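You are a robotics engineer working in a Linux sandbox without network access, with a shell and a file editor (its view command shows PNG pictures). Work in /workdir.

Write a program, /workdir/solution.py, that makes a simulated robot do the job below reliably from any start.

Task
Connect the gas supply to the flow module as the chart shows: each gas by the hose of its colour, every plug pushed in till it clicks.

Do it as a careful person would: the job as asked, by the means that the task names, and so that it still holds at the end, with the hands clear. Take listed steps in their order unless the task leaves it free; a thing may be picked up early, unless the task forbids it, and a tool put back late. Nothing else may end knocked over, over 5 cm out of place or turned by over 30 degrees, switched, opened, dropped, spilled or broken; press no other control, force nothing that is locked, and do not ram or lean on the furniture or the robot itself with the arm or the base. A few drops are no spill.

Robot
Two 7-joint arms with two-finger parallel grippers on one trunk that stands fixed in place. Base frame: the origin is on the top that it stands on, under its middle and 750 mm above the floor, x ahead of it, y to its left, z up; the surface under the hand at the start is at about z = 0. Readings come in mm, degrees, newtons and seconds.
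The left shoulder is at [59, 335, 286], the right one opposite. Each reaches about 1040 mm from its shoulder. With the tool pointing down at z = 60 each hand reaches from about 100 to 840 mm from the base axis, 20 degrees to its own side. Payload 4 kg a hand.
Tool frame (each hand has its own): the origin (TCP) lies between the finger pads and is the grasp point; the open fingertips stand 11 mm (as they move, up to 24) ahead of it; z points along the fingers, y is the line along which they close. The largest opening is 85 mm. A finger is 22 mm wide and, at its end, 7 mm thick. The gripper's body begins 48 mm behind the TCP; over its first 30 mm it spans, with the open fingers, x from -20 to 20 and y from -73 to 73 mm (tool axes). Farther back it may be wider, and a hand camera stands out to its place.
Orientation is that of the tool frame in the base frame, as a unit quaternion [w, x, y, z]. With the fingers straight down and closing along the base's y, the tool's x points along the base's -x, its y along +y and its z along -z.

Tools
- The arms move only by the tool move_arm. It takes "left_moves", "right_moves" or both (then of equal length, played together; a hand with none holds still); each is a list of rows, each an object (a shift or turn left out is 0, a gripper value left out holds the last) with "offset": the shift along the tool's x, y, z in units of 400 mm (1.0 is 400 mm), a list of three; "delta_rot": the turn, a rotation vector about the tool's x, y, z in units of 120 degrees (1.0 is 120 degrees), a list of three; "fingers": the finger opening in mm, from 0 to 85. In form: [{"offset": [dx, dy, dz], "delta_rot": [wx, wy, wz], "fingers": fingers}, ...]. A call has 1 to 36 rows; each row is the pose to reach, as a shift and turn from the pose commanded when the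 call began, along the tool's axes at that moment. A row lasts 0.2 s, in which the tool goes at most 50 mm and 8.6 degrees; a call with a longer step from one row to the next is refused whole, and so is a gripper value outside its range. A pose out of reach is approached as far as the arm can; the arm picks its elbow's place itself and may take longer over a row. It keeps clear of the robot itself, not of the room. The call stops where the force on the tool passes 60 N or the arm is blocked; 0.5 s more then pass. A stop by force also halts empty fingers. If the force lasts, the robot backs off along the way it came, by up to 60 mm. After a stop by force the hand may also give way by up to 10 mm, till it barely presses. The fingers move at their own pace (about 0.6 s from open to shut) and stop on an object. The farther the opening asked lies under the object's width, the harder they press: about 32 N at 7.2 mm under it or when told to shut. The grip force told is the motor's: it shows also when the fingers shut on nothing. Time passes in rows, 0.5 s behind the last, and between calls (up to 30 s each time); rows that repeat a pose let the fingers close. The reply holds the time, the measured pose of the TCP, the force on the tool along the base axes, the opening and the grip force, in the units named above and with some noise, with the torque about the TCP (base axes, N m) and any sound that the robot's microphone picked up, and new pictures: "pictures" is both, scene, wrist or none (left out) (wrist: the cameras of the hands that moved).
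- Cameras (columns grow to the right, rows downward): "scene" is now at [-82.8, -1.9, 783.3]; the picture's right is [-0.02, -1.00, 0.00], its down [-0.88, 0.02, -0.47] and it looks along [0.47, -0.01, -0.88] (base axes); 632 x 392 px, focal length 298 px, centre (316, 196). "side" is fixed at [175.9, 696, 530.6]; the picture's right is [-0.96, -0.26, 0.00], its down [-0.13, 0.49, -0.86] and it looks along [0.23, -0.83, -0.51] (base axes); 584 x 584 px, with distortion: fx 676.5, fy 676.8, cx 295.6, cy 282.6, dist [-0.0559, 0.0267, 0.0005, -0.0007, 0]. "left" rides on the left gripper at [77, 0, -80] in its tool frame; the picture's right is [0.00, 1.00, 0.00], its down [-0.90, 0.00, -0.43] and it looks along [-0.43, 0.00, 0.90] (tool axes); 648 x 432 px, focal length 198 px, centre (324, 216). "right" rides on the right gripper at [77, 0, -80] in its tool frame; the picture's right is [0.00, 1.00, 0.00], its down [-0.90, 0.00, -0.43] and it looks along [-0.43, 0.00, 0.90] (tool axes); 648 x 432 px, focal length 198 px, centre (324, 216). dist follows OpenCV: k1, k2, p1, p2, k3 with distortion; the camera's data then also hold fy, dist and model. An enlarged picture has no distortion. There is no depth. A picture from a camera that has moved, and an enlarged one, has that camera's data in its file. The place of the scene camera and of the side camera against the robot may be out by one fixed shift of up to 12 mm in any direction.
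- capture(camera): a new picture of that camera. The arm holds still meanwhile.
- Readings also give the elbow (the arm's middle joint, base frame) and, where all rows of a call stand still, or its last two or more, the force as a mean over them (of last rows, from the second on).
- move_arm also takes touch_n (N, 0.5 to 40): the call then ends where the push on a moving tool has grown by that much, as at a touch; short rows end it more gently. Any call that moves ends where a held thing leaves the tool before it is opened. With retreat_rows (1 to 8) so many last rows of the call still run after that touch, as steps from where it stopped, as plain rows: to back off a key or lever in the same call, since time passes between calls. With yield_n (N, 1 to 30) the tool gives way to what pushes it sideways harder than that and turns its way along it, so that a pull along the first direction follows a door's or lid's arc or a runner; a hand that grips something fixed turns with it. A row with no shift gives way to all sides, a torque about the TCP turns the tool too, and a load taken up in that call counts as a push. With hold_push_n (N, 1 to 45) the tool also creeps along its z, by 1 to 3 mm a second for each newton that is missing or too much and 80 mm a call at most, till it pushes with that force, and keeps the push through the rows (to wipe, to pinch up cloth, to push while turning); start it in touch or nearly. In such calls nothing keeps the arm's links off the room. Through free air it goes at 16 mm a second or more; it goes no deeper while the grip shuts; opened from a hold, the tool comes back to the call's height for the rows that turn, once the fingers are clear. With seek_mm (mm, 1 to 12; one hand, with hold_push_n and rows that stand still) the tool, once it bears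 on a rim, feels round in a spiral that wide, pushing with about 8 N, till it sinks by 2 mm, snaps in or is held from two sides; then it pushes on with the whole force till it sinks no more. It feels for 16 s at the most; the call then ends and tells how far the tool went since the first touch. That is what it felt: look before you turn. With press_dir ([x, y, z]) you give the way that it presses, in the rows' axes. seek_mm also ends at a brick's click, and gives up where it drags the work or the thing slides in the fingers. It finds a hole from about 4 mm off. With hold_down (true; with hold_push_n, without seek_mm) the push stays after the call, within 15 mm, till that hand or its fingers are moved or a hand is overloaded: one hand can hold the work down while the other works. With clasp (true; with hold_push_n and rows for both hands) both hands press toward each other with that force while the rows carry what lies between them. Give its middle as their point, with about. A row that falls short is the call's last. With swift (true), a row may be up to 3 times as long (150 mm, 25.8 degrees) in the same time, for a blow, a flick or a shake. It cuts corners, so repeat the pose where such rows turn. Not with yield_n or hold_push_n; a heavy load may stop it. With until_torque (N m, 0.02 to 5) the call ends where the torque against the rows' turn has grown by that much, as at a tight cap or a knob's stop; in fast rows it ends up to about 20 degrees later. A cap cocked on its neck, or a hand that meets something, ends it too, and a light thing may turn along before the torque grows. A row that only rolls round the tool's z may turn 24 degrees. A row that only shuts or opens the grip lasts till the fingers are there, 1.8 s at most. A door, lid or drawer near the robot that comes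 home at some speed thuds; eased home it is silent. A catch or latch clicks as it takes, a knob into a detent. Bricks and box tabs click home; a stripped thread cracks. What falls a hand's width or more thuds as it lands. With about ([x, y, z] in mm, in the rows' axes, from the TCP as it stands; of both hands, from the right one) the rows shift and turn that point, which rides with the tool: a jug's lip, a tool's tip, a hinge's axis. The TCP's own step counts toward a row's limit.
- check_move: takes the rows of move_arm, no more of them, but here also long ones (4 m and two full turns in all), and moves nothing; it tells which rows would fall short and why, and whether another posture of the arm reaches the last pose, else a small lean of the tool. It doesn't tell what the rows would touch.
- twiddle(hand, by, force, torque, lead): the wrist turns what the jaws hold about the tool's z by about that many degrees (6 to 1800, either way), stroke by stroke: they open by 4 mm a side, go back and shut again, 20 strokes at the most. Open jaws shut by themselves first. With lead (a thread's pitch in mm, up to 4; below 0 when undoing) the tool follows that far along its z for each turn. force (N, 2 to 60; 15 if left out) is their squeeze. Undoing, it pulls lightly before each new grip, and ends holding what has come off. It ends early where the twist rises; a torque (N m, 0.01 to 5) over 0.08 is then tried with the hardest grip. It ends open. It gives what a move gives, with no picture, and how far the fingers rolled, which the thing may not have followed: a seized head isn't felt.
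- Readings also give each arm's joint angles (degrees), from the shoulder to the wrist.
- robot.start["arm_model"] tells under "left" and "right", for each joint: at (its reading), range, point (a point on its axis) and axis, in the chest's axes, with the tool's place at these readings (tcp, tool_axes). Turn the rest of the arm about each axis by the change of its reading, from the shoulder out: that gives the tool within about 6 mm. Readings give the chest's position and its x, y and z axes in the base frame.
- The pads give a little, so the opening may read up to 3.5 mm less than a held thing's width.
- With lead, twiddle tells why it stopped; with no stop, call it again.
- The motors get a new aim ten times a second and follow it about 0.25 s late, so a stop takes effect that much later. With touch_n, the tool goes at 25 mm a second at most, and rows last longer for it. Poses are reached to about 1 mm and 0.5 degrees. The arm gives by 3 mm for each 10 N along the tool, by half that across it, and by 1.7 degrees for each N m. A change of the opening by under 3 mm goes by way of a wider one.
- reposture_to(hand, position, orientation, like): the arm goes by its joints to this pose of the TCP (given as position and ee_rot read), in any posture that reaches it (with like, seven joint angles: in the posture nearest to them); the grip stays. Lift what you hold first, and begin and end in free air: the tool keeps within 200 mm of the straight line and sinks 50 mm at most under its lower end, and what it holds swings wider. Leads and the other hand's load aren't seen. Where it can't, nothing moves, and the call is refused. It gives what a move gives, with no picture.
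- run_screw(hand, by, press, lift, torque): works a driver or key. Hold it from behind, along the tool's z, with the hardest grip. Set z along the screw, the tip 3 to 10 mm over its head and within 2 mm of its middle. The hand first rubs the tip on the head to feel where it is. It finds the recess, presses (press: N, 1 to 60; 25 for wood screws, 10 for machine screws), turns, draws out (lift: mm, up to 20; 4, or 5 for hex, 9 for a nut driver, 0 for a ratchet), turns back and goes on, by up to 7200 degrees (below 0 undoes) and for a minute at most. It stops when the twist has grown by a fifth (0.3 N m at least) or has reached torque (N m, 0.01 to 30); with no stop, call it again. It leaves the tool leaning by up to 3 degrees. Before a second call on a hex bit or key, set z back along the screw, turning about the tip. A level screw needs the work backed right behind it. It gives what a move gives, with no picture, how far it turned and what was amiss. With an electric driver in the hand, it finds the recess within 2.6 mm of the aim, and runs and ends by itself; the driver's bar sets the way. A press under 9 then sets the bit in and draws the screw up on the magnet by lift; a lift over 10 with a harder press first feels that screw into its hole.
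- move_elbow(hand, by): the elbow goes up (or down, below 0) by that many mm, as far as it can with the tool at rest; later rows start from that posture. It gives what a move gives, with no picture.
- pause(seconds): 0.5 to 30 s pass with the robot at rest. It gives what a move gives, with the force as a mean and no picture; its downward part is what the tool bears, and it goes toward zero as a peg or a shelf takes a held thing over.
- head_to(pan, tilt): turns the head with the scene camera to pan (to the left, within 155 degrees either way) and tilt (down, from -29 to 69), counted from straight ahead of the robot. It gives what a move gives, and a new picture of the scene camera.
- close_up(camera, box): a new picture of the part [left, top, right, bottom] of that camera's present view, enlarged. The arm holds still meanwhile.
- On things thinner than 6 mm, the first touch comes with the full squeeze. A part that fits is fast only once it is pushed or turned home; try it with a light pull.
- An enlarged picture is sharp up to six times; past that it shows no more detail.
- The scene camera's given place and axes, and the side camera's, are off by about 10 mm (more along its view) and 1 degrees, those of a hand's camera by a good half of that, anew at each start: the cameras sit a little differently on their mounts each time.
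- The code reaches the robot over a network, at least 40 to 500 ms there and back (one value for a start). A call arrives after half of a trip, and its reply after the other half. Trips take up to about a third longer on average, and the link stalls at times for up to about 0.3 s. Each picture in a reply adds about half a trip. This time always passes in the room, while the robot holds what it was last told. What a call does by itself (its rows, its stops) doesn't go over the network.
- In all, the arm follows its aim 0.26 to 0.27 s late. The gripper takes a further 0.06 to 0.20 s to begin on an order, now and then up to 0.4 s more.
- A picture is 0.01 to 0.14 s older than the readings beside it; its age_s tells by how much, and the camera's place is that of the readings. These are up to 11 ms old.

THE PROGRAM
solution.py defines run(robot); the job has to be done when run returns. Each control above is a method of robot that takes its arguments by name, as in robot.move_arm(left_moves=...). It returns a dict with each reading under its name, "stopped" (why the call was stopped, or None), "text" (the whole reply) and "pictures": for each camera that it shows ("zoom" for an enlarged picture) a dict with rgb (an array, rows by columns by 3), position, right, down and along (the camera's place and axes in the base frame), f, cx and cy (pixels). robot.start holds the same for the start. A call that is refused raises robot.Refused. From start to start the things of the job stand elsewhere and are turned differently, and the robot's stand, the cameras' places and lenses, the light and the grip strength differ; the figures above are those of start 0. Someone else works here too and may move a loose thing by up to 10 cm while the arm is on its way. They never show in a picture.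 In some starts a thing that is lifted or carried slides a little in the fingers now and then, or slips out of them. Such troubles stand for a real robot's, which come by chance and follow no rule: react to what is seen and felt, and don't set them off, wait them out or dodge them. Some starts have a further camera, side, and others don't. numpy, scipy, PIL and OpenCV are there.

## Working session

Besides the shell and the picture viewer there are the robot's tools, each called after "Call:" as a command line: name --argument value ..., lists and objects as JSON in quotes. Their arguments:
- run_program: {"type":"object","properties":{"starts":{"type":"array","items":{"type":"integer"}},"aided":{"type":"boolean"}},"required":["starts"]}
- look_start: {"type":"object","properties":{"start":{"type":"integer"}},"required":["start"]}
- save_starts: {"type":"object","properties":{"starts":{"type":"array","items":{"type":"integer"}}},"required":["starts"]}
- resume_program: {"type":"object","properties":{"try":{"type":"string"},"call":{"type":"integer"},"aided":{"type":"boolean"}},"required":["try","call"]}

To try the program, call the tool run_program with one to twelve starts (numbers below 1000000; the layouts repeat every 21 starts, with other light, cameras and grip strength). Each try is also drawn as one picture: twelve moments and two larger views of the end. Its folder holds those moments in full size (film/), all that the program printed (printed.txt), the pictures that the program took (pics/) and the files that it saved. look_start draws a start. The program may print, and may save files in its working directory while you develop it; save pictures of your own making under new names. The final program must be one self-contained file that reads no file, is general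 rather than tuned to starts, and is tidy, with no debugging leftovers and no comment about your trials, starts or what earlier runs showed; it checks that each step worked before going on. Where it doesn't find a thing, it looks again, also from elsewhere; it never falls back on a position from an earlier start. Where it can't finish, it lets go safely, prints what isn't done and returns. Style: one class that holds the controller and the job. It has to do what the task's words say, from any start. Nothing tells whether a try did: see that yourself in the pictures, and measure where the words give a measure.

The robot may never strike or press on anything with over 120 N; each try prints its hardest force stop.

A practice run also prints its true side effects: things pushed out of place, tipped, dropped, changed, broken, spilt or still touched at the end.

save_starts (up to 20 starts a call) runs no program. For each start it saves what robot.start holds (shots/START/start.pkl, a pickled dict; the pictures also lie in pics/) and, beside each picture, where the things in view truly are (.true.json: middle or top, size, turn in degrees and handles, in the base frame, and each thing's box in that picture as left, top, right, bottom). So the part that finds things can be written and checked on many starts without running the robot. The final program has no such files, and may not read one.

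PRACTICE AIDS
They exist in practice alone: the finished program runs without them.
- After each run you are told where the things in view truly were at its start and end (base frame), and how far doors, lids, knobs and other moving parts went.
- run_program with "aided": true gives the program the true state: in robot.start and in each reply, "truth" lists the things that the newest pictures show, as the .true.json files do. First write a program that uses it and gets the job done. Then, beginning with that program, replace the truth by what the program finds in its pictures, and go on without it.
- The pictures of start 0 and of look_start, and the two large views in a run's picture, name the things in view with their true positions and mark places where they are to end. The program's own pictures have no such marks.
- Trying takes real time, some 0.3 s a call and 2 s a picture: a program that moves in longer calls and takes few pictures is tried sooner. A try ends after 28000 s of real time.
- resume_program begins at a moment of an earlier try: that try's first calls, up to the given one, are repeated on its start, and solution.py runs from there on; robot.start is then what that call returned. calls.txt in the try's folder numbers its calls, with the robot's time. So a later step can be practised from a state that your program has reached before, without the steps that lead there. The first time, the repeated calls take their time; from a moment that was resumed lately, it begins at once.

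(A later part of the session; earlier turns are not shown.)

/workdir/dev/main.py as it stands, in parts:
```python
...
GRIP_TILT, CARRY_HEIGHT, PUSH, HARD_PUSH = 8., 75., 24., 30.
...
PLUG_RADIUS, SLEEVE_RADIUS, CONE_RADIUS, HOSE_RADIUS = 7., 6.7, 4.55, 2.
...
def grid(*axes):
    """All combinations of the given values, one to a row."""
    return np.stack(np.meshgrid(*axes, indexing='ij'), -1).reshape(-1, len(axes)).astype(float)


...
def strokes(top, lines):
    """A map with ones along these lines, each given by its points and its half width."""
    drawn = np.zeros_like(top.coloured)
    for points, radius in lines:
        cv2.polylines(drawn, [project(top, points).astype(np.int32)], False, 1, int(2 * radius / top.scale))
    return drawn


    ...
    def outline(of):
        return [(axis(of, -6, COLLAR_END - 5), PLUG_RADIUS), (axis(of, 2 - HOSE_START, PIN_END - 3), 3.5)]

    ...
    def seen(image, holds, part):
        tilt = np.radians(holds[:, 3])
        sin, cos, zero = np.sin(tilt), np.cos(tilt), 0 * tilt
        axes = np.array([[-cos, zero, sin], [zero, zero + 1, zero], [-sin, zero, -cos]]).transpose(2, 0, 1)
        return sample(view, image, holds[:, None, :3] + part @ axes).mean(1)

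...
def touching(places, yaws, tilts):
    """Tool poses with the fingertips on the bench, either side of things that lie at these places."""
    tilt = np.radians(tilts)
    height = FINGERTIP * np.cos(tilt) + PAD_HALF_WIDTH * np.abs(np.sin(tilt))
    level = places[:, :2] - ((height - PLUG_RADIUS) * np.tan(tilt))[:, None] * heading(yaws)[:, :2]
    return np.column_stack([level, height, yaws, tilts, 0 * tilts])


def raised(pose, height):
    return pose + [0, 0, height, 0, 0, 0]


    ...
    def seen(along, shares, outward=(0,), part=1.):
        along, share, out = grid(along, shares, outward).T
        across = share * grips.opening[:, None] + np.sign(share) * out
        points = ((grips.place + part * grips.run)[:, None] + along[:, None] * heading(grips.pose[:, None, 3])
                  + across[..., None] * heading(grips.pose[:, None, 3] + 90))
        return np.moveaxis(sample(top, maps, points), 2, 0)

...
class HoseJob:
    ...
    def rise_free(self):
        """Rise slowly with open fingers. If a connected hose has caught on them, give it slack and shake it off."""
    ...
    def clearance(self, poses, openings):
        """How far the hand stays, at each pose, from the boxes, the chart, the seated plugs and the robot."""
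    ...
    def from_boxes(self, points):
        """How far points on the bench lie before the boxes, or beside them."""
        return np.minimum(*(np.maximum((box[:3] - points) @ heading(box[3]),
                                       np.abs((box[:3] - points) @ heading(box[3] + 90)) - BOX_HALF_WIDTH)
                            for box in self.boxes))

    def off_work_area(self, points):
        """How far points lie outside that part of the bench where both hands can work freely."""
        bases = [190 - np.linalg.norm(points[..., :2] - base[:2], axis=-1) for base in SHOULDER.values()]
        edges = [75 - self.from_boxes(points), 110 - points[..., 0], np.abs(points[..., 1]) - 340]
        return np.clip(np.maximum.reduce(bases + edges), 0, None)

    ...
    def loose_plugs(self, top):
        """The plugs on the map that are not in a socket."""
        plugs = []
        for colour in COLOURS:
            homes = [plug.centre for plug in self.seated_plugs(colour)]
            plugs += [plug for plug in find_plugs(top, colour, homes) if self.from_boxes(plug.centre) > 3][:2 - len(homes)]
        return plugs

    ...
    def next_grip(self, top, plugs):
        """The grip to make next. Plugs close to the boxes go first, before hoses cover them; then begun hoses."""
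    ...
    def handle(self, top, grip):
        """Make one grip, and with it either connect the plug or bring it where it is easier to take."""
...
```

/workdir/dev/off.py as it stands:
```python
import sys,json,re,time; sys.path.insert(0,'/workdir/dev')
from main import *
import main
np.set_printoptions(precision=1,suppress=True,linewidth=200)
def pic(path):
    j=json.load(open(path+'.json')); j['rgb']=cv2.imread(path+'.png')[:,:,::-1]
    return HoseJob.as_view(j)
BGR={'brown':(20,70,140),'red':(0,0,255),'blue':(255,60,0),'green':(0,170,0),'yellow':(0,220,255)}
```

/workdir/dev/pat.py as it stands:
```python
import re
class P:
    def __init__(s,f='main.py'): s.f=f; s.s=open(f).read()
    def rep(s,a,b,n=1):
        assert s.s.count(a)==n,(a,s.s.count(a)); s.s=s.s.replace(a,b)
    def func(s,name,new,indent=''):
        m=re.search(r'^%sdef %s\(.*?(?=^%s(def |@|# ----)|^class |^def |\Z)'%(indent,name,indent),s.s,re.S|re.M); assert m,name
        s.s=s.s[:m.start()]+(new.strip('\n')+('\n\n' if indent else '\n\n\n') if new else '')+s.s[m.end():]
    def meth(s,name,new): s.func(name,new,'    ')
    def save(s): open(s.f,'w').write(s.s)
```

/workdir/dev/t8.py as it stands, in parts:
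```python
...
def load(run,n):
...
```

View /tmp/a.png

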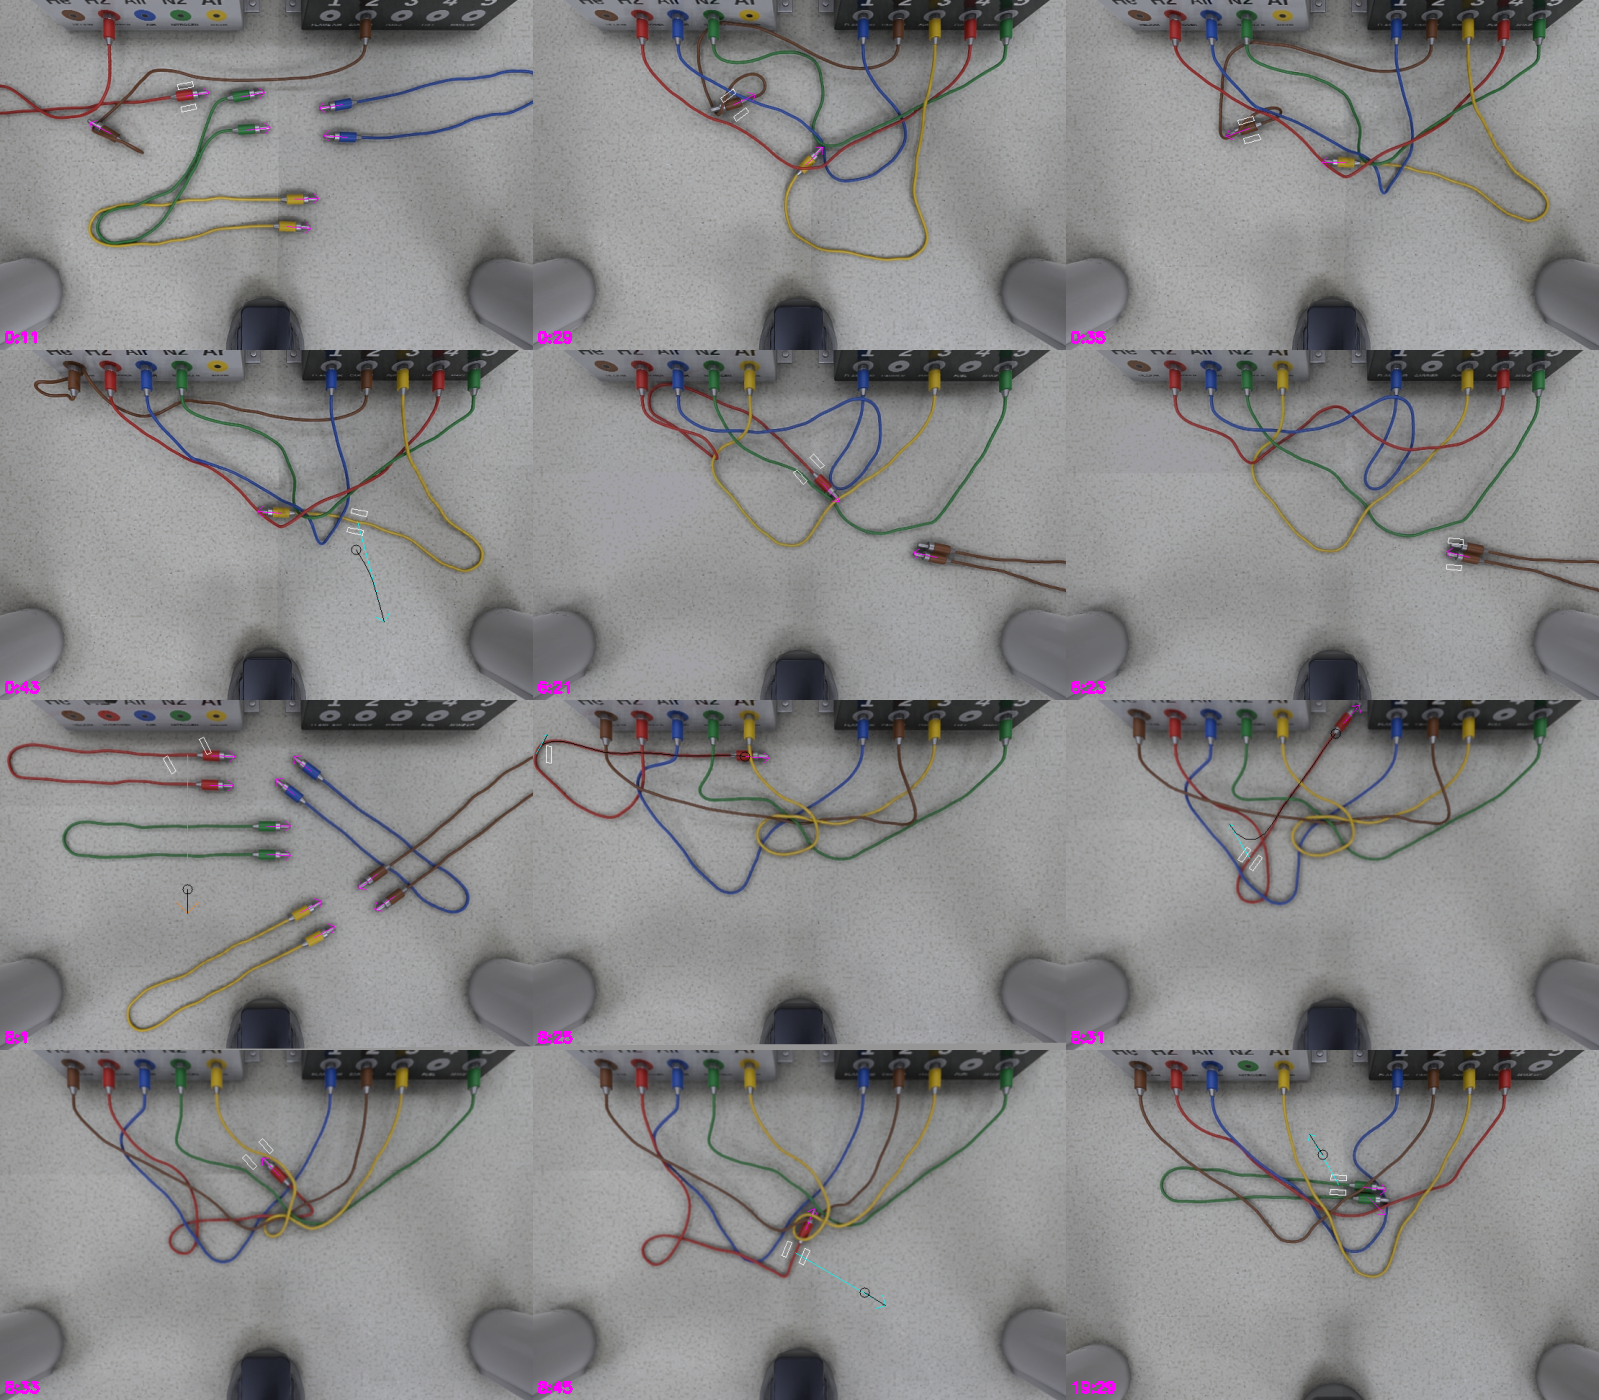

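```bash
cd /workdir/dev; cat > p4.py <<'E'
from pat import P
p=P()
p.rep('''    return np.dstack([strokes(top, outline(plug) + [(lead, HOSE_RADIUS)]), clutter, bodies])
''','''    thick = cv2.morphologyEx(clutter, cv2.MORPH_OPEN, cv2.getStructuringElement(cv2.MORPH_ELLIPSE, (int(9 / top.scale),) * 2))
    return np.dstack([strokes(top, outline(plug) + [(lead, HOSE_RADIUS)]), clutter, np.maximum(bodies, thick)])
''')
p.rep("edges = [75 - self.from_boxes(points),","edges = [45 - self.from_boxes(points),")
p.rep('''        return 4 * tight[:, :3].max(1) + tight[:, 3:].mean(1) + off[:, 1] / 12 + off[:, 4] / 60
''','''        here, ahead = (np.clip(20 - self.clearance(touching(points[:, k], yaws, GRIP_TILT + 0 * yaws), 25), 0, None)
                       for k in (1, 4))
        return 4 * tight[:, :3].max(1) + tight[:, 3:].mean(1) + (here + off[:, 1]) / 12 + (ahead + off[:, 4]) / 80
''')
p.rep("grid([30, 55, 80, 110, 145, 180, 220], np.arange(0, 360, 15))","grid([35, 60, 85, 115, 150, 190, 240, 300], np.arange(0, 360, 15))")
p.rep('''                     + lengths / 250 + k / 30 + self.off_work_area(track[-1]) / 20
''','''                     + np.clip(50 - np.linalg.norm(chains[-1] - plug.centre, axis=1), 0, None) / 5
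                     + lengths / 250 + k / 30 + self.off_work_area(track[-1]) / 15
''')
p.save()
E
python p4.py; python t8.py 014_start0 31 33 47 014_start6 23 25 014_start8 25 31 39 014_start1 1 3 014_start19 1 014_start5 1  | sed 's/pose \[[^]]*\]//; s/\/tmp.*//'
```

```text
[0] NEXT seated 8 loose 2 yellow at [266.9 -15.1] yaw 42 sc 1.66 -> (0, 4) left reach 94  open 20 cost 3.59 run 0 
014_start0 31 1.1 1.5
[0] NEXT seated 8 loose 2 brown at [319.3  85.5] yaw 112 sc 1.12 -> (0, 0) left reach 0  open 20 cost 5.70 run -30 
014_start0 33 0.9 False
[0] NEXT seated 9 loose 1 yellow at [223.7 -44.5] yaw 86 sc 1.25 -> (0, 4) left reach 94  open 28 cost 4.86 run 0 
014_start0 47 0.5 2.6
[0] NEXT seated 8 loose 1 brown at [ 176.9 -190.5] yaw 76 sc 1.44 -> (1, 1) left reach 0  open 39 cost 3.09 run 18 
014_start6 23 0.5 False
[0] NEXT seated 8 loose 2 brown at [ 192.1 -212.9] yaw 89 sc 1.63 -> (1, 1) left reach 49  open 13 cost 3.59 run 0 
014_start6 25 1.2 1.0
[0] NEXT seated 9 loose 1 red at [387.2  75.9] yaw -94 sc 1.44 -> (1, 3) left reach 294  open 28 cost 15.17 run 0 
014_start8 25 0.6 12.2
[0] NEXT seated 9 loose 1 red at [432.  -15.5] yaw -41 sc 1.58 -> (1, 3) right reach 281  open 13 cost 11.06 run 0 
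014_start8 31 0.6 6.4
[0] NEXT seated 9 loose 1 red at [ 185.6 -103.9] yaw -90 sc 0.00 -> (1, 3) left reach 48  open 20 cost 2.96 run 0 
014_start8 39 0.6 0.7
[0] NEXT seated 0 loose 10 red at [450.7  50.3] yaw -73 sc 1.60 -> (0, 1) right reach 0  open 44 cost 3.56 run 0 
014_start1 1 2.5 False
[0] NEXT seated 1 loose 9 red at [453.5  50.1] yaw -73 sc 1.61 -> (1, 3) right reach 49  open 42 cost 4.36 run 0 
014_start1 3 2.9 0.8
[0] NEXT seated 0 loose 10 red at [462.6  -4.1] yaw -107 sc 1.67 -> (0, 1) right reach 280  open 20 cost 9.96 run 0 
014_start19 1 1.8 7.9
[0] NEXT seated 0 loose 10 red at [393.6  73.5] yaw -84 sc 1.60 -> (0, 1) right reach 49  open 50 cost 6.00 run 0 
014_start5 1 1.8 1.8
```

View /tmp/a.png

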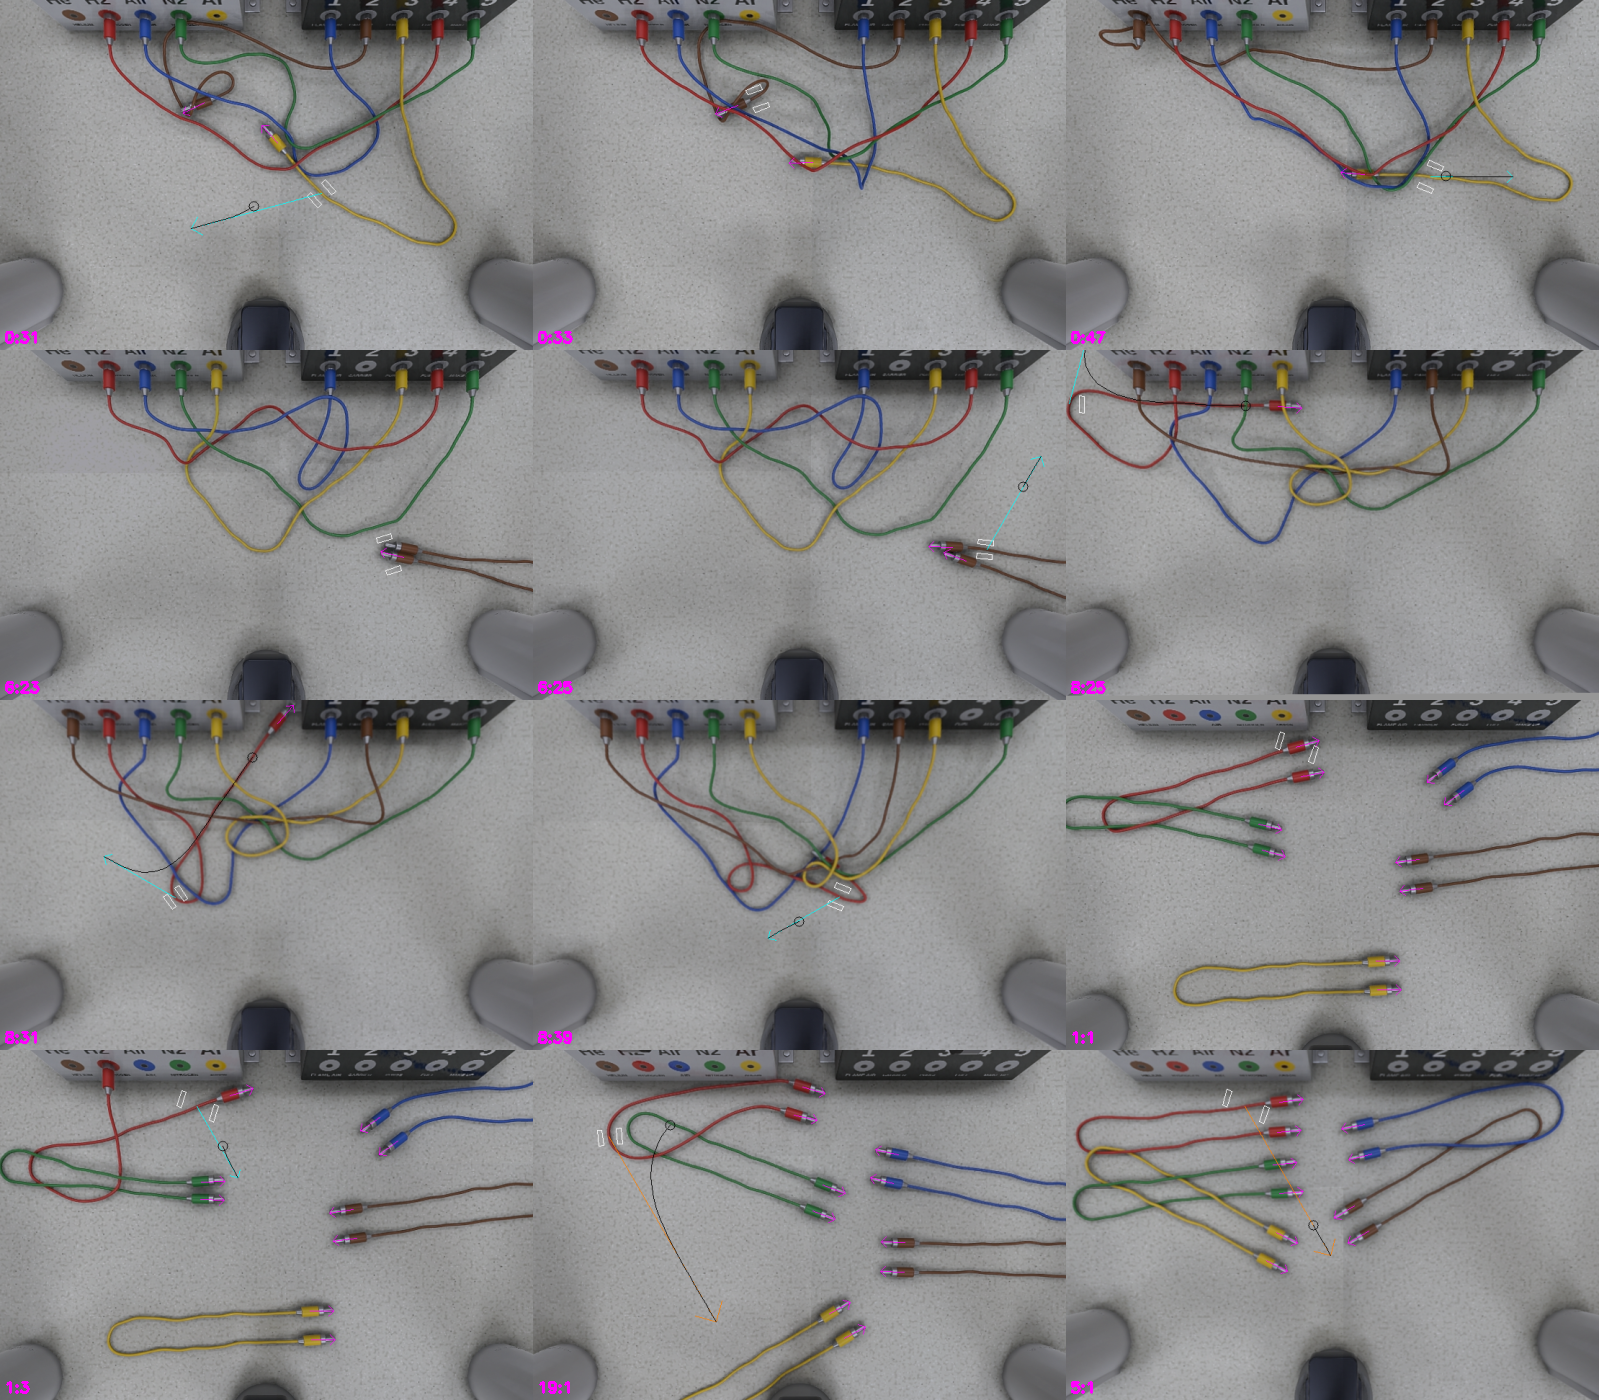

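```bash
cd /workdir/dev; cat > p5.py <<'E'
from pat import P
p=P()
p.rep('''    between = seen(pad, np.linspace(-.42, .42, 8))
''','''    between, gripped = (seen(pad, np.linspace(-.42, .42, 8), part=part) for part in (1, 0))
''')
p.rep('''    landing = 2 * first[1].max(1) + 4 * first[1].mean(1) + 10 * between[1].mean(1) + 3 * through + 5 * between[2].max(1)
    on_own, on_others = np.maximum.reduce([first, midway, last])[::2].max(2)
    return landing + 2 * on_own + 4 * on_others + 3 * last[1].mean(1) + 3 * seen(pad, [-.3, 0, .3], part=0)[1].mean(1)
''','''    landing = 2 * first[1].max(1) + 4 * first[1].mean(1) + 10 * between[1].mean(1) + 3 * through
    on_own, on_others = np.maximum.reduce([first, midway, last])[::2].max(2)
    ploughed = 3 * last[1].mean(1) + 3 * gripped[1].mean(1)
    return landing + ploughed + 2 * on_own + 4 * np.maximum.reduce([on_others, between[2].max(1), gripped[2].max(1)])
''')
p.save()
E
python p5.py; python t8.py 014_start6 23 25 014_start5 3 5 7 9 11 13 15 17 19 21 23 25 | sed 's/pose \[[^]]*\]//; s/\/tmp.*//' | grep NEXT
cat > t9.py <<'E'
# dry run of handle() with a dummy robot
from t8 import *
for run,n in (('014_start0',43),('014_start5',9)):
    j,top=load(run,n); g=j.next_grip(top,j.loose_plugs(top)); j.hand=g.hand; j.aim[g.hand]=raised(g.pose,110)
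    def play(paths,**k):
        for h,pp in paths.items(): j.aim[h]=pp[-1]
        print('   play',pp[-1],len(pp),k); return True
    j.play=play; j.bring=lambda *a:True; j.in_reach=lambda *a:True; j.map_round=lambda *a:top; j._top=top
    j.reading=dict(j.reading); j.reading[g.hand+'_grip_width']=3 if g.pinch else 14; j.grip=lambda: j.width; j.hold_seen=lambda *a:None
    t=time.time(); j.handle(top,g); print(time.time()-t)
j.reading[g.hand+'_ft_force']=[9,0,0]; j.rise_free()
E
python t9.py 2>&1 | cut -c1-150 | head -40; cp main.py main_v5.py; cat main.py dbg.py > ../solution.py
```

```text
[0] NEXT seated 8 loose 1 brown at [ 176.9 -190.5] yaw 76 sc 1.44 -> (1, 1) left reach 0  open 35 cost 6.56 run 18 
[0] NEXT seated 8 loose 2 brown at [ 192.1 -212.9] yaw 89 sc 1.63 -> (1, 1) left reach 49  open 13 cost 3.59 run 0 
[0] NEXT seated 1 loose 9 red at [393.2  73.5] yaw -83 sc 1.60 -> (0, 1) right reach 49  open 50 cost 6.00 run 0 
[0] NEXT seated 1 loose 9 blue at [319.2 -54.5] yaw 102 sc 1.63 -> (0, 2) left reach 0  open 30 cost 0.65 run 0 
[0] NEXT seated 2 loose 8 brown at [246.1 -17.5] yaw 123 sc 1.50 -> (1, 1) left reach 0  open 20 cost 0.66 run 0 
[0] NEXT seated 2 loose 8 brown at [296.9  58.1] yaw 114 sc 1.52 -> (1, 1) left reach 0  open 20 cost 0.63 run 0 
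[0] NEXT seated 3 loose 7 brown at [221.5 -28.1] yaw 130 sc 1.49 -> (0, 0) left reach 0  open 25 cost 1.27 run 18 
[0] NEXT seated 4 loose 6 yellow at [171.9  90.5] yaw -117 sc 1.58 -> (0, 4) right reach 0  open 25 cost 1.81 run -18 
[0] NEXT seated 5 loose 4 red at [271.5  67.1] yaw -103 sc 1.61 -> (1, 3) left reach 34  open 20 cost 2.83 run 0 
[0] NEXT seated 6 loose 4 yellow at [158.2  80.5] yaw -125 sc 1.60 -> (0, 4) right reach 0  open 25 cost 1.92 run 42 
[0] NEXT seated 7 loose 3 green at [239.6  20.1] yaw -95 sc 1.59 -> (0, 3) right reach 154  open 20 cost 6.01 run 0 
[0] NEXT seated 7 loose 3 yellow at [286.8   7.9] yaw -56 sc 1.60 -> (1, 2) right reach 0  open 20 cost 0.44 run 0 
[0] NEXT seated 8 loose 2 green at [271.2 -17.5] yaw -151 sc 1.57 -> (0, 3) right reach 0  open 39 cost 2.41 run 0 
[0] NEXT seated 9 loose 1 green at [234.2  13.9] yaw -86 sc 1.60 -> (1, 4) right reach 0  open 20 cost 1.78 run -18 
[0] NEXT seated 9 loose 1 yellow at [241.2 -20.5] yaw 87 sc 1.49 -> (0, 4) left reach 108 pose [ 228.9 -128.1   23.6   78.     0.     0. ] open 20 cos
[0]  refined yellow at [241.2 -20.5] yaw 87 sc 1.49 -> (0, 4) left reach 108 pose [ 228.9 -128.1   23.6   78.     0.     0. ] open 20 cost 6.14 run 0 
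   play [ 227.2 -119.9   51.6   78.     0.     0. ] 3 {'fingers': np.float64(20.0), 'rest': 1}
   play [ 228.9 -128.1   24.6   78.     0.     0. ] 7 {'rest': 1, 'touch_n': 5, 'fingers': None}
[0]  take True
   play [ 228.9 -128.1   28.6   78.     0.     0. ] 1 {'rest': 0}
   play [  84.  -166.9   28.6   15.1    0.     0. ] 31 {'rest': 1, 'touch_n': 6, 'fingers': None}
   play [  84.  -166.9   28.6   15.1    0.     0. ] 1 {'rest': 0}
   play [  84.  -166.9   25.1   15.1    0.     0. ] 1 {'rest': 1, 'touch_n': 5, 'fingers': None}
[0]  LAID [  84.  -166.9   25.1   15.1    0.     0. ]
   play [  84.  -166.9   25.1   15.1    0.     0. ] 1 {'fingers': 26, 'rest': 1}
   play [  84.  -166.9  120.    15.1    0.     0. ] 5 {'rest': 1}
   play [  84.  -166.9  260.    15.1    0.     0. ] 29 {'rest': 1, 'touch_n': 5, 'fingers': 85}
0.015210151672363281
[0] NEXT seated 2 loose 8 brown at [296.9  58.1] yaw 114 sc 1.52 -> (1, 1) left reach 0 pose [297.9  55.8  24.9 114.    8.    0. ] open 20 cost 0.63 r
[0]  refined brown at [296.9  58.1] yaw 114 sc 1.52 -> (1, 1) left reach 0 pose [297.9  55.8  24.9 114.    8.    0. ] open 20 cost 0.25 run 0 /tmp/d00
   play [291.7  52.   52.9 114.    8.    0. ] 2 {'fingers': np.float64(20.0), 'rest': 1}
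   play [297.9  55.8  25.9 114.    8.    0. ] 7 {'rest': 1, 'touch_n': 5, 'fingers': None}
[0]  take True
   play [311.   26.6  93.9 114.    8.    0. ] 6 {'rest': 1}
   play [311.   26.6  92.9 114.    8.    0. ] 1 {'rest': 0}
   play [320.   21.5  92.9  90.    8.    0. ] 4 {'rest': 1, 'touch_n': 6, 'fingers': None}
   play [320.   21.5  44.9  90.    8.    0. ] 3 {'rest': 0}
   play [320.   21.5  26.4  90.    8.    0. ] 4 {'rest': 1, 'touch_n': 5, 'fingers': None}
[0]  LAID [320.   21.5  26.4  90.    8.    0. ]
   play [320.   21.5  26.4  90.    8.    0. ] 1 {'fingers': 26, 'rest': 1}
   play [320.   17.3 120.   90.    8.    0. ] 5 {'rest': 1}
   play [320.   17.3 260.   90.    8.    0. ] 29 {'rest': 1, 'touch_n': 5, 'fingers': 85}
1.4689106941223145
   play [275.8   8.7  65.   60.    0.    0. ] 11 {'fingers': 85}
   play [275.8   8.7 120.   60.    0.    0. ] 3 {'fingers': 85}
   play [275.8   4.3  65.  100.    0.    0. ] 7 {'fingers': 85}
   play [275.8   4.3 120.  100.    0.    0. ] 3 {'fingers': 40}
   play [275.8   2.2  65.   20.    0.    0. ] 12 {'fingers': 85}
   play [275.8   2.2 120.   20.    0.    0. ] 3 {'fingers': 40}
   play [275.8   1.1  65.   90.    0.    0. ] 10 {'fingers': 85}
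   play [275.8   1.1 120.   90.    0.    0. ] 3 {'fingers': 40}
   play [275.8   0.5  65.  -10.    0.    0. ] 13 {'fingers': 85}
   play [275.8   0.5 120.  -10.    0.    0. ] 3 {'fingers': 40}
[0]  ROSE [275.8   0.5 120.  -10.    0.    0. ]
```

```bash
cd /workdir/dev; python t8.py 014_start19 7 15 17 19 21 25 014_start0 19 21 27 014_start1 15 17 25 | sed 's/pose \[[^]]*\]//; s/\/tmp.*//' | grep NEXT
```

```text
[0] NEXT seated 1 loose 9 red at [247.2 256.5] yaw -84 sc 1.58 -> (1, 3) right reach 0  open 25 cost 0.28 run 0 
[0] NEXT seated 3 loose 7 blue at [392.1  96.1] yaw 69 sc 1.64 -> (0, 2) left reach 0  open 20 cost 0.50 run 0 
[0] NEXT seated 4 loose 5 brown at [ 247.5 -147.1] yaw 89 sc 1.62 -> (1, 1) left reach 0  open 25 cost 0.30 run 0 
[0] NEXT seated 4 loose 5 brown at [ 282.1 -174.5] yaw 89 sc 1.62 -> (1, 1) left reach 0  open 25 cost 0.30 run 0 
[0] NEXT seated 5 loose 4 brown at [179.1 -83.1] yaw 102 sc 1.63 -> (0, 0) left reach 0  open 25 cost 0.34 run 0 
[0] NEXT seated 6 loose 4 yellow at [166.9   8.9] yaw -44 sc 1.64 -> (0, 4) left reach 0  open 25 cost 0.15 run 0 
[0] NEXT seated 3 loose 7 green at [322.4 -13.5] yaw -97 sc 1.69 -> (0, 3) right reach 0  open 25 cost 0.32 run 0 
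[0] NEXT seated 4 loose 6 green at [294.2 -39.5] yaw -113 sc 1.68 -> (1, 4) right reach 0  open 25 cost 0.40 run 0 
[0] NEXT seated 7 loose 3 brown at [320.3  90.9] yaw -66 sc 1.22 -> (0, 0) right reach 0  open 25 cost 5.53 run 0 
[0] NEXT seated 4 loose 6 brown at [ 291.5 -119.1] yaw 84 sc 1.64 -> (1, 1) left reach 0  open 25 cost 0.48 run 0 
[0] NEXT seated 5 loose 5 brown at [ 256.2 -107.5] yaw 85 sc 1.63 -> (0, 0) left reach 0  open 25 cost 0.28 run 0 
[0] NEXT seated 8 loose 2 yellow at [153.7 -60.5] yaw -90 sc 1.63 -> (0, 4) right reach 0  open 25 cost 0.30 run 0 
```

Call:
run_program --starts '[21,29,27,9,10,12]'

```text
start 21: the program ran to its end; ended at 805 s after 477 calls; force stops 0; side effects: none; picture: runs/015_start21/film.png
truly, at the start (base frame, mm): brown hose middle [336.0, -364.0, 4.0]; brown hose plug middle [326.0, -201.0, 7.0], turned -58.0 degrees; brown hose plug middle [369.0, -202.0, 7.0], turned -30.0 degrees; red hose middle [369.0, 268.0, 3.0]; red hose plug middle [338.0, 107.0, 7.0], turned -3.0 degrees; red hose plug middle [378.0, 104.0, 7.0], turned -3.0 degrees; blue hose middle [336.0, -249.0, 3.0]; blue hose plug middle [275.0, -98.0, 7.0], turned 11.0 degrees; blue hose plug middle [314.0, -85.0, 7.0], turned 16.0 degrees; green hose middle [327.0, 100.0, 4.0]; green hose plug middle [373.0, -22.0, 7.0], turned -19.0 degrees; green hose plug middle [409.0, -35.0, 7.0], turned 160.0 degrees; yellow hose middle [221.0, 110.0, 3.0]; yellow hose plug middle [152.0, -38.0, 7.0], turned 162.0 degrees; yellow hose plug middle [190.0, -50.0, 7.0], turned 162.0 degrees
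truly, at the end (base frame, mm): brown hose middle [287.0, 52.0, 17.0]; brown hose plug middle [413.0, 247.0, 40.0], turned -90.0 degrees; brown hose plug middle [413.0, -129.0, 40.0], turned 93.0 degrees; red hose middle [302.0, -4.0, 18.0]; red hose plug middle [413.0, -221.0, 40.0], turned 89.0 degrees; red hose plug middle [413.0, 201.0, 40.0], turned 89.0 degrees; blue hose middle [307.0, -38.0, 21.0]; blue hose plug middle [413.0, 155.0, 40.0], turned -96.0 degrees; blue hose plug middle [413.0, -83.0, 40.0], turned -93.0 degrees; green hose middle [308.0, -85.0, 16.0]; green hose plug middle [413.0, -267.0, 40.0], turned 83.0 degrees; green hose plug middle [413.0, 109.0, 40.0], turned -90.0 degrees; yellow hose middle [279.0, -70.0, 18.0]; yellow hose plug middle [413.0, 63.0, 40.0], turned -86.0 degrees; yellow hose plug middle [413.0, -175.0, 40.0], turned 88.0 degrees; red banded collection tube middle [358.0, -565.0, 48.0], turned -90.0 degrees
[ WARN:0@74.574] global loadsave.cpp:1063 imwrite_ Unsupported depth image for selected encoder is fallbacked to CV_8U.
All five hoses are connected.

start 29: the program ran to its end; ended at 958 s after 576 calls; force stops 0; side effects: none; picture: runs/015_start29/film.png
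truly, at the start (base frame, mm): brown hose middle [302.0, -293.0, 4.0]; brown hose plug middle [188.0, -175.0, 7.0], turned -134.0 degrees; brown hose plug middle [220.0, -151.0, 7.0], turned -129.0 degrees; red hose middle [375.0, 231.0, 3.0]; red hose plug middle [347.0, 70.0, 7.0], turned 177.0 degrees; red hose plug middle [387.0, 68.0, 7.0], turned -2.0 degrees; blue hose middle [256.0, -176.0, 3.0]; blue hose plug middle [338.0, -35.0, 7.0], turned -37.0 degrees; blue hose plug middle [370.0, -59.0, 7.0], turned -36.0 degrees; green hose middle [271.0, 154.0, 3.0]; green hose plug middle [251.0, -9.0, 7.0], turned 0.0 degrees; green hose plug middle [290.0, -9.0, 7.0], turned 178.0 degrees; yellow hose middle [79.0, 79.0, 3.0]; yellow hose plug middle [137.0, -74.0, 7.0], turned -152.0 degrees; yellow hose plug middle [173.0, -55.0, 7.0], turned -152.0 degrees
truly, at the end (base frame, mm): brown hose middle [321.0, 29.0, 29.0]; brown hose plug middle [413.0, 247.0, 40.0], turned 126.0 degrees; brown hose plug middle [413.0, -129.0, 40.0], turned -91.0 degrees; red hose middle [305.0, 5.0, 19.0]; red hose plug middle [413.0, -221.0, 40.0], turned -91.0 degrees; red hose plug middle [413.0, 201.0, 40.0], turned 95.0 degrees; blue hose middle [266.0, 33.0, 12.0]; blue hose plug middle [413.0, 155.0, 40.0], turned -84.0 degrees; blue hose plug middle [413.0, -83.0, 40.0], turned -85.0 degrees; green hose middle [308.0, -42.0, 16.0]; green hose plug middle [413.0, -267.0, 40.0], turned -73.0 degrees; green hose plug middle [413.0, 109.0, 40.0], turned -90.0 degrees; yellow hose middle [262.0, -57.0, 16.0]; yellow hose plug middle [413.0, -175.0, 40.0], turned 89.0 degrees; yellow hose plug middle [412.0, 63.0, 40.0], turned 113.0 degrees; red banded collection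 tube middle [358.0, -565.0, 48.0], turned -90.0 degrees
[ WARN:0@97.632] global loadsave.cpp:1063 imwrite_ Unsupported depth image for selected encoder is fallbacked to CV_8U.
All five hoses are connected.

start 27: the program ran to its end; ended at 817 s after 426 calls; force stops 0; side effects: none; picture: runs/015_start27/film.png
truly, at the start (base frame, mm): brown hose middle [163.0, -365.0, 3.0]; brown hose plug middle [193.0, -204.0, 7.0], turned -18.0 degrees; brown hose plug middle [232.0, -217.0, 7.0], turned 160.0 degrees; red hose middle [290.0, 116.0, 3.0]; red hose plug middle [221.0, -40.0, 7.0], turned -16.0 degrees; red hose plug middle [263.0, -39.0, 7.0], turned -21.0 degrees; blue hose middle [355.0, -228.0, 3.0]; blue hose plug middle [340.0, -73.0, 7.0], turned 15.0 degrees; blue hose plug middle [379.0, -63.0, 7.0], turned -166.0 degrees; green hose middle [380.0, 179.0, 3.0]; green hose plug middle [324.0, 27.0, 7.0], turned -25.0 degrees; green hose plug middle [362.0, 17.0, 7.0], turned -9.0 degrees; yellow hose middle [304.0, 191.0, 5.0]; yellow hose plug middle [199.0, 62.0, 7.0], turned 150.0 degrees; yellow hose plug middle [236.0, 44.0, 7.0], turned 149.0 degrees
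truly, at the end (base frame, mm): brown hose middle [288.0, 57.0, 16.0]; brown hose plug middle [413.0, 247.0, 40.0], turned -94.0 degrees; brown hose plug middle [413.0, -129.0, 40.0], turned -94.0 degrees; red hose middle [348.0, 8.0, 18.0]; red hose plug middle [413.0, -221.0, 40.0], turned -90.0 degrees; red hose plug middle [413.0, 201.0, 40.0], turned 89.0 degrees; blue hose middle [315.0, 18.0, 24.0]; blue hose plug middle [413.0, 155.0, 41.0], turned 98.0 degrees; blue hose plug middle [413.0, -83.0, 40.0], turned -112.0 degrees; green hose middle [321.0, -85.0, 15.0]; green hose plug middle [413.0, -267.0, 40.0], turned -89.0 degrees; green hose plug middle [413.0, 109.0, 40.0], turned 91.0 degrees; yellow hose middle [360.0, -51.0, 16.0]; yellow hose plug middle [413.0, -175.0, 40.0], turned -73.0 degrees; yellow hose plug middle [413.0, 63.0, 40.0], turned 86.0 degrees; red banded collection tube middle [358.0, -565.0, 48.0], turned -90.0 degrees
[ WARN:0@85.150] global loadsave.cpp:1063 imwrite_ Unsupported depth image for selected encoder is fallbacked to CV_8U.
All five hoses are connected.

start 9: the program ran to its end; ended at 616 s after 385 calls; force stops 0; side effects: none; picture: runs/015_start9/film.png
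truly, at the start (base frame, mm): brown hose middle [186.0, -213.0, 3.0]; brown hose plug middle [165.0, -50.0, 7.0], turned 0.0 degrees; brown hose plug middle [206.0, -50.0, 7.0], turned 178.0 degrees; red hose middle [305.0, 171.0, 6.0]; red hose plug middle [352.0, 28.0, 7.0], turned -152.0 degrees; red hose plug middle [414.0, 37.0, 7.0], turned 26.0 degrees; blue hose middle [289.0, -362.0, 3.0]; blue hose plug middle [279.0, -198.0, 7.0], turned -4.0 degrees; blue hose plug middle [320.0, -201.0, 7.0], turned 176.0 degrees; green hose middle [248.0, 271.0, 3.0]; green hose plug middle [261.0, 108.0, 7.0], turned -165.0 degrees; green hose plug middle [298.0, 117.0, 7.0], turned 94.0 degrees; yellow hose middle [252.0, 204.0, 4.0]; yellow hose plug middle [149.0, 78.0, 7.0], turned -32.0 degrees; yellow hose plug middle [176.0, 58.0, 7.0], turned 147.0 degrees
truly, at the end (base frame, mm): brown hose middle [286.0, 52.0, 24.0]; brown hose plug middle [413.0, 247.0, 40.0], turned -100.0 degrees; brown hose plug middle [413.0, -129.0, 40.0], turned 97.0 degrees; red hose middle [306.0, -22.0, 27.0]; red hose plug middle [412.0, -220.0, 40.0], turned 90.0 degrees; red hose plug middle [412.0, 201.0, 40.0], turned -90.0 degrees; blue hose middle [323.0, 5.0, 33.0]; blue hose plug middle [413.0, -83.0, 40.0], turned -88.0 degrees; blue hose plug middle [413.0, 155.0, 40.0], turned 92.0 degrees; green hose middle [315.0, -72.0, 30.0]; green hose plug middle [413.0, -267.0, 40.0], turned -88.0 degrees; green hose plug middle [413.0, 109.0, 40.0], turned 93.0 degrees; yellow hose middle [321.0, -18.0, 46.0]; yellow hose plug middle [413.0, 63.0, 40.0], turned 90.0 degrees; yellow hose plug middle [413.0, -175.0, 40.0], turned 89.0 degrees; red banded collection tube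 middle [358.0, -565.0, 48.0], turned -90.0 degrees
[ WARN:0@74.427] global loadsave.cpp:1063 imwrite_ Unsupported depth image for selected encoder is fallbacked to CV_8U.
All five hoses are connected.

start 10: the program ran to its end; ended at 706 s after 427 calls; force stops 0; side effects: none; picture: runs/015_start10/film.png
truly, at the start (base frame, mm): brown hose middle [256.0, -172.0, 3.0]; brown hose plug middle [213.0, -14.0, 7.0], turned 8.0 degrees; brown hose plug middle [254.0, -8.0, 7.0], turned -174.0 degrees; red hose middle [340.0, 227.0, 4.0]; red hose plug middle [399.0, 77.0, 7.0], turned 30.0 degrees; red hose plug middle [440.0, 93.0, 7.0], turned 32.0 degrees; blue hose middle [344.0, -303.0, 3.0]; blue hose plug middle [392.0, -146.0, 7.0], turned -24.0 degrees; blue hose plug middle [429.0, -163.0, 7.0], turned 155.0 degrees; green hose middle [321.0, 156.0, 3.0]; green hose plug middle [356.0, -10.0, 7.0], turned 17.0 degrees; green hose plug middle [389.0, 13.0, 7.0], turned -155.0 degrees; yellow hose middle [245.0, 273.0, 3.0]; yellow hose plug middle [186.0, 121.0, 7.0], turned 165.0 degrees; yellow hose plug middle [225.0, 110.0, 7.0], turned 168.0 degrees
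truly, at the end (base frame, mm): brown hose middle [369.0, 97.0, 19.0]; brown hose plug middle [463.0, -79.0, 40.0], turned -93.0 degrees; brown hose plug middle [463.0, 297.0, 40.0], turned -95.0 degrees; red hose middle [352.0, 32.0, 18.0]; red hose plug middle [463.0, -171.0, 40.0], turned -90.0 degrees; red hose plug middle [463.0, 251.0, 40.0], turned 90.0 degrees; blue hose middle [323.0, 49.0, 15.0]; blue hose plug middle [463.0, 205.0, 40.0], turned -87.0 degrees; blue hose plug middle [462.0, -33.0, 40.0], turned -87.0 degrees; green hose middle [339.0, -16.0, 16.0]; green hose plug middle [463.0, -217.0, 40.0], turned 84.0 degrees; green hose plug middle [463.0, 159.0, 40.0], turned -83.0 degrees; yellow hose middle [336.0, -2.0, 18.0]; yellow hose plug middle [463.0, 113.0, 40.0], turned -91.0 degrees; yellow hose plug middle [463.0, -125.0, 40.0], turned 91.0 degrees; purple banded collection tube middle [370.0, -515.0, 48.0], turned -90.0 degrees
[ WARN:0@79.380] global loadsave.cpp:1063 imwrite_ Unsupported depth image for selected encoder is fallbacked to CV_8U.
All five hoses are connected.

start 12: the program ran to its end; ended at 603 s after 349 calls; force stops 0; side effects: none; picture: runs/015_start12/film.png
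truly, at the start (base frame, mm): brown hose middle [235.0, -372.0, 3.0]; brown hose plug middle [216.0, -209.0, 7.0], turned 0.0 degrees; brown hose plug middle [257.0, -209.0, 7.0], turned 177.0 degrees; red hose middle [327.0, 194.0, 4.0]; red hose plug middle [350.0, 24.0, 7.0], turned 14.0 degrees; red hose plug middle [381.0, 50.0, 7.0], turned 6.0 degrees; blue hose middle [368.0, -242.0, 3.0]; blue hose plug middle [330.0, -83.0, 7.0], turned 6.0 degrees; blue hose plug middle [370.0, -78.0, 7.0], turned -174.0 degrees; green hose middle [278.0, 196.0, 3.0]; green hose plug middle [246.0, 35.0, 7.0], turned 177.0 degrees; green hose plug middle [286.0, 33.0, 7.0], turned -175.0 degrees; yellow hose middle [233.0, 269.0, 3.0]; yellow hose plug middle [195.0, 110.0, 7.0], turned 173.0 degrees; yellow hose plug middle [235.0, 106.0, 7.0], turned 173.0 degrees
truly, at the end (base frame, mm): brown hose middle [286.0, 46.0, 20.0]; brown hose plug middle [413.0, 247.0, 40.0], turned -95.0 degrees; brown hose plug middle [413.0, -129.0, 40.0], turned 92.0 degrees; red hose middle [300.0, -15.0, 16.0]; red hose plug middle [413.0, -221.0, 40.0], turned 89.0 degrees; red hose plug middle [413.0, 201.0, 40.0], turned 96.0 degrees; blue hose middle [278.0, 26.0, 21.0]; blue hose plug middle [413.0, -83.0, 40.0], turned -90.0 degrees; blue hose plug middle [413.0, 155.0, 40.0], turned -91.0 degrees; green hose middle [297.0, -76.0, 19.0]; green hose plug middle [413.0, -267.0, 40.0], turned 85.0 degrees; green hose plug middle [413.0, 109.0, 40.0], turned 85.0 degrees; yellow hose middle [273.0, -27.0, 19.0]; yellow hose plug middle [413.0, -175.0, 41.0], turned -52.0 degrees; yellow hose plug middle [413.0, 63.0, 40.0], turned -84.0 degrees; red banded collection tube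 middle [358.0, -565.0, 48.0], turned -90.0 degrees
[ WARN:0@77.262] global loadsave.cpp:1063 imwrite_ Unsupported depth image for selected encoder is fallbacked to CV_8U.
All five hoses are connected.
```

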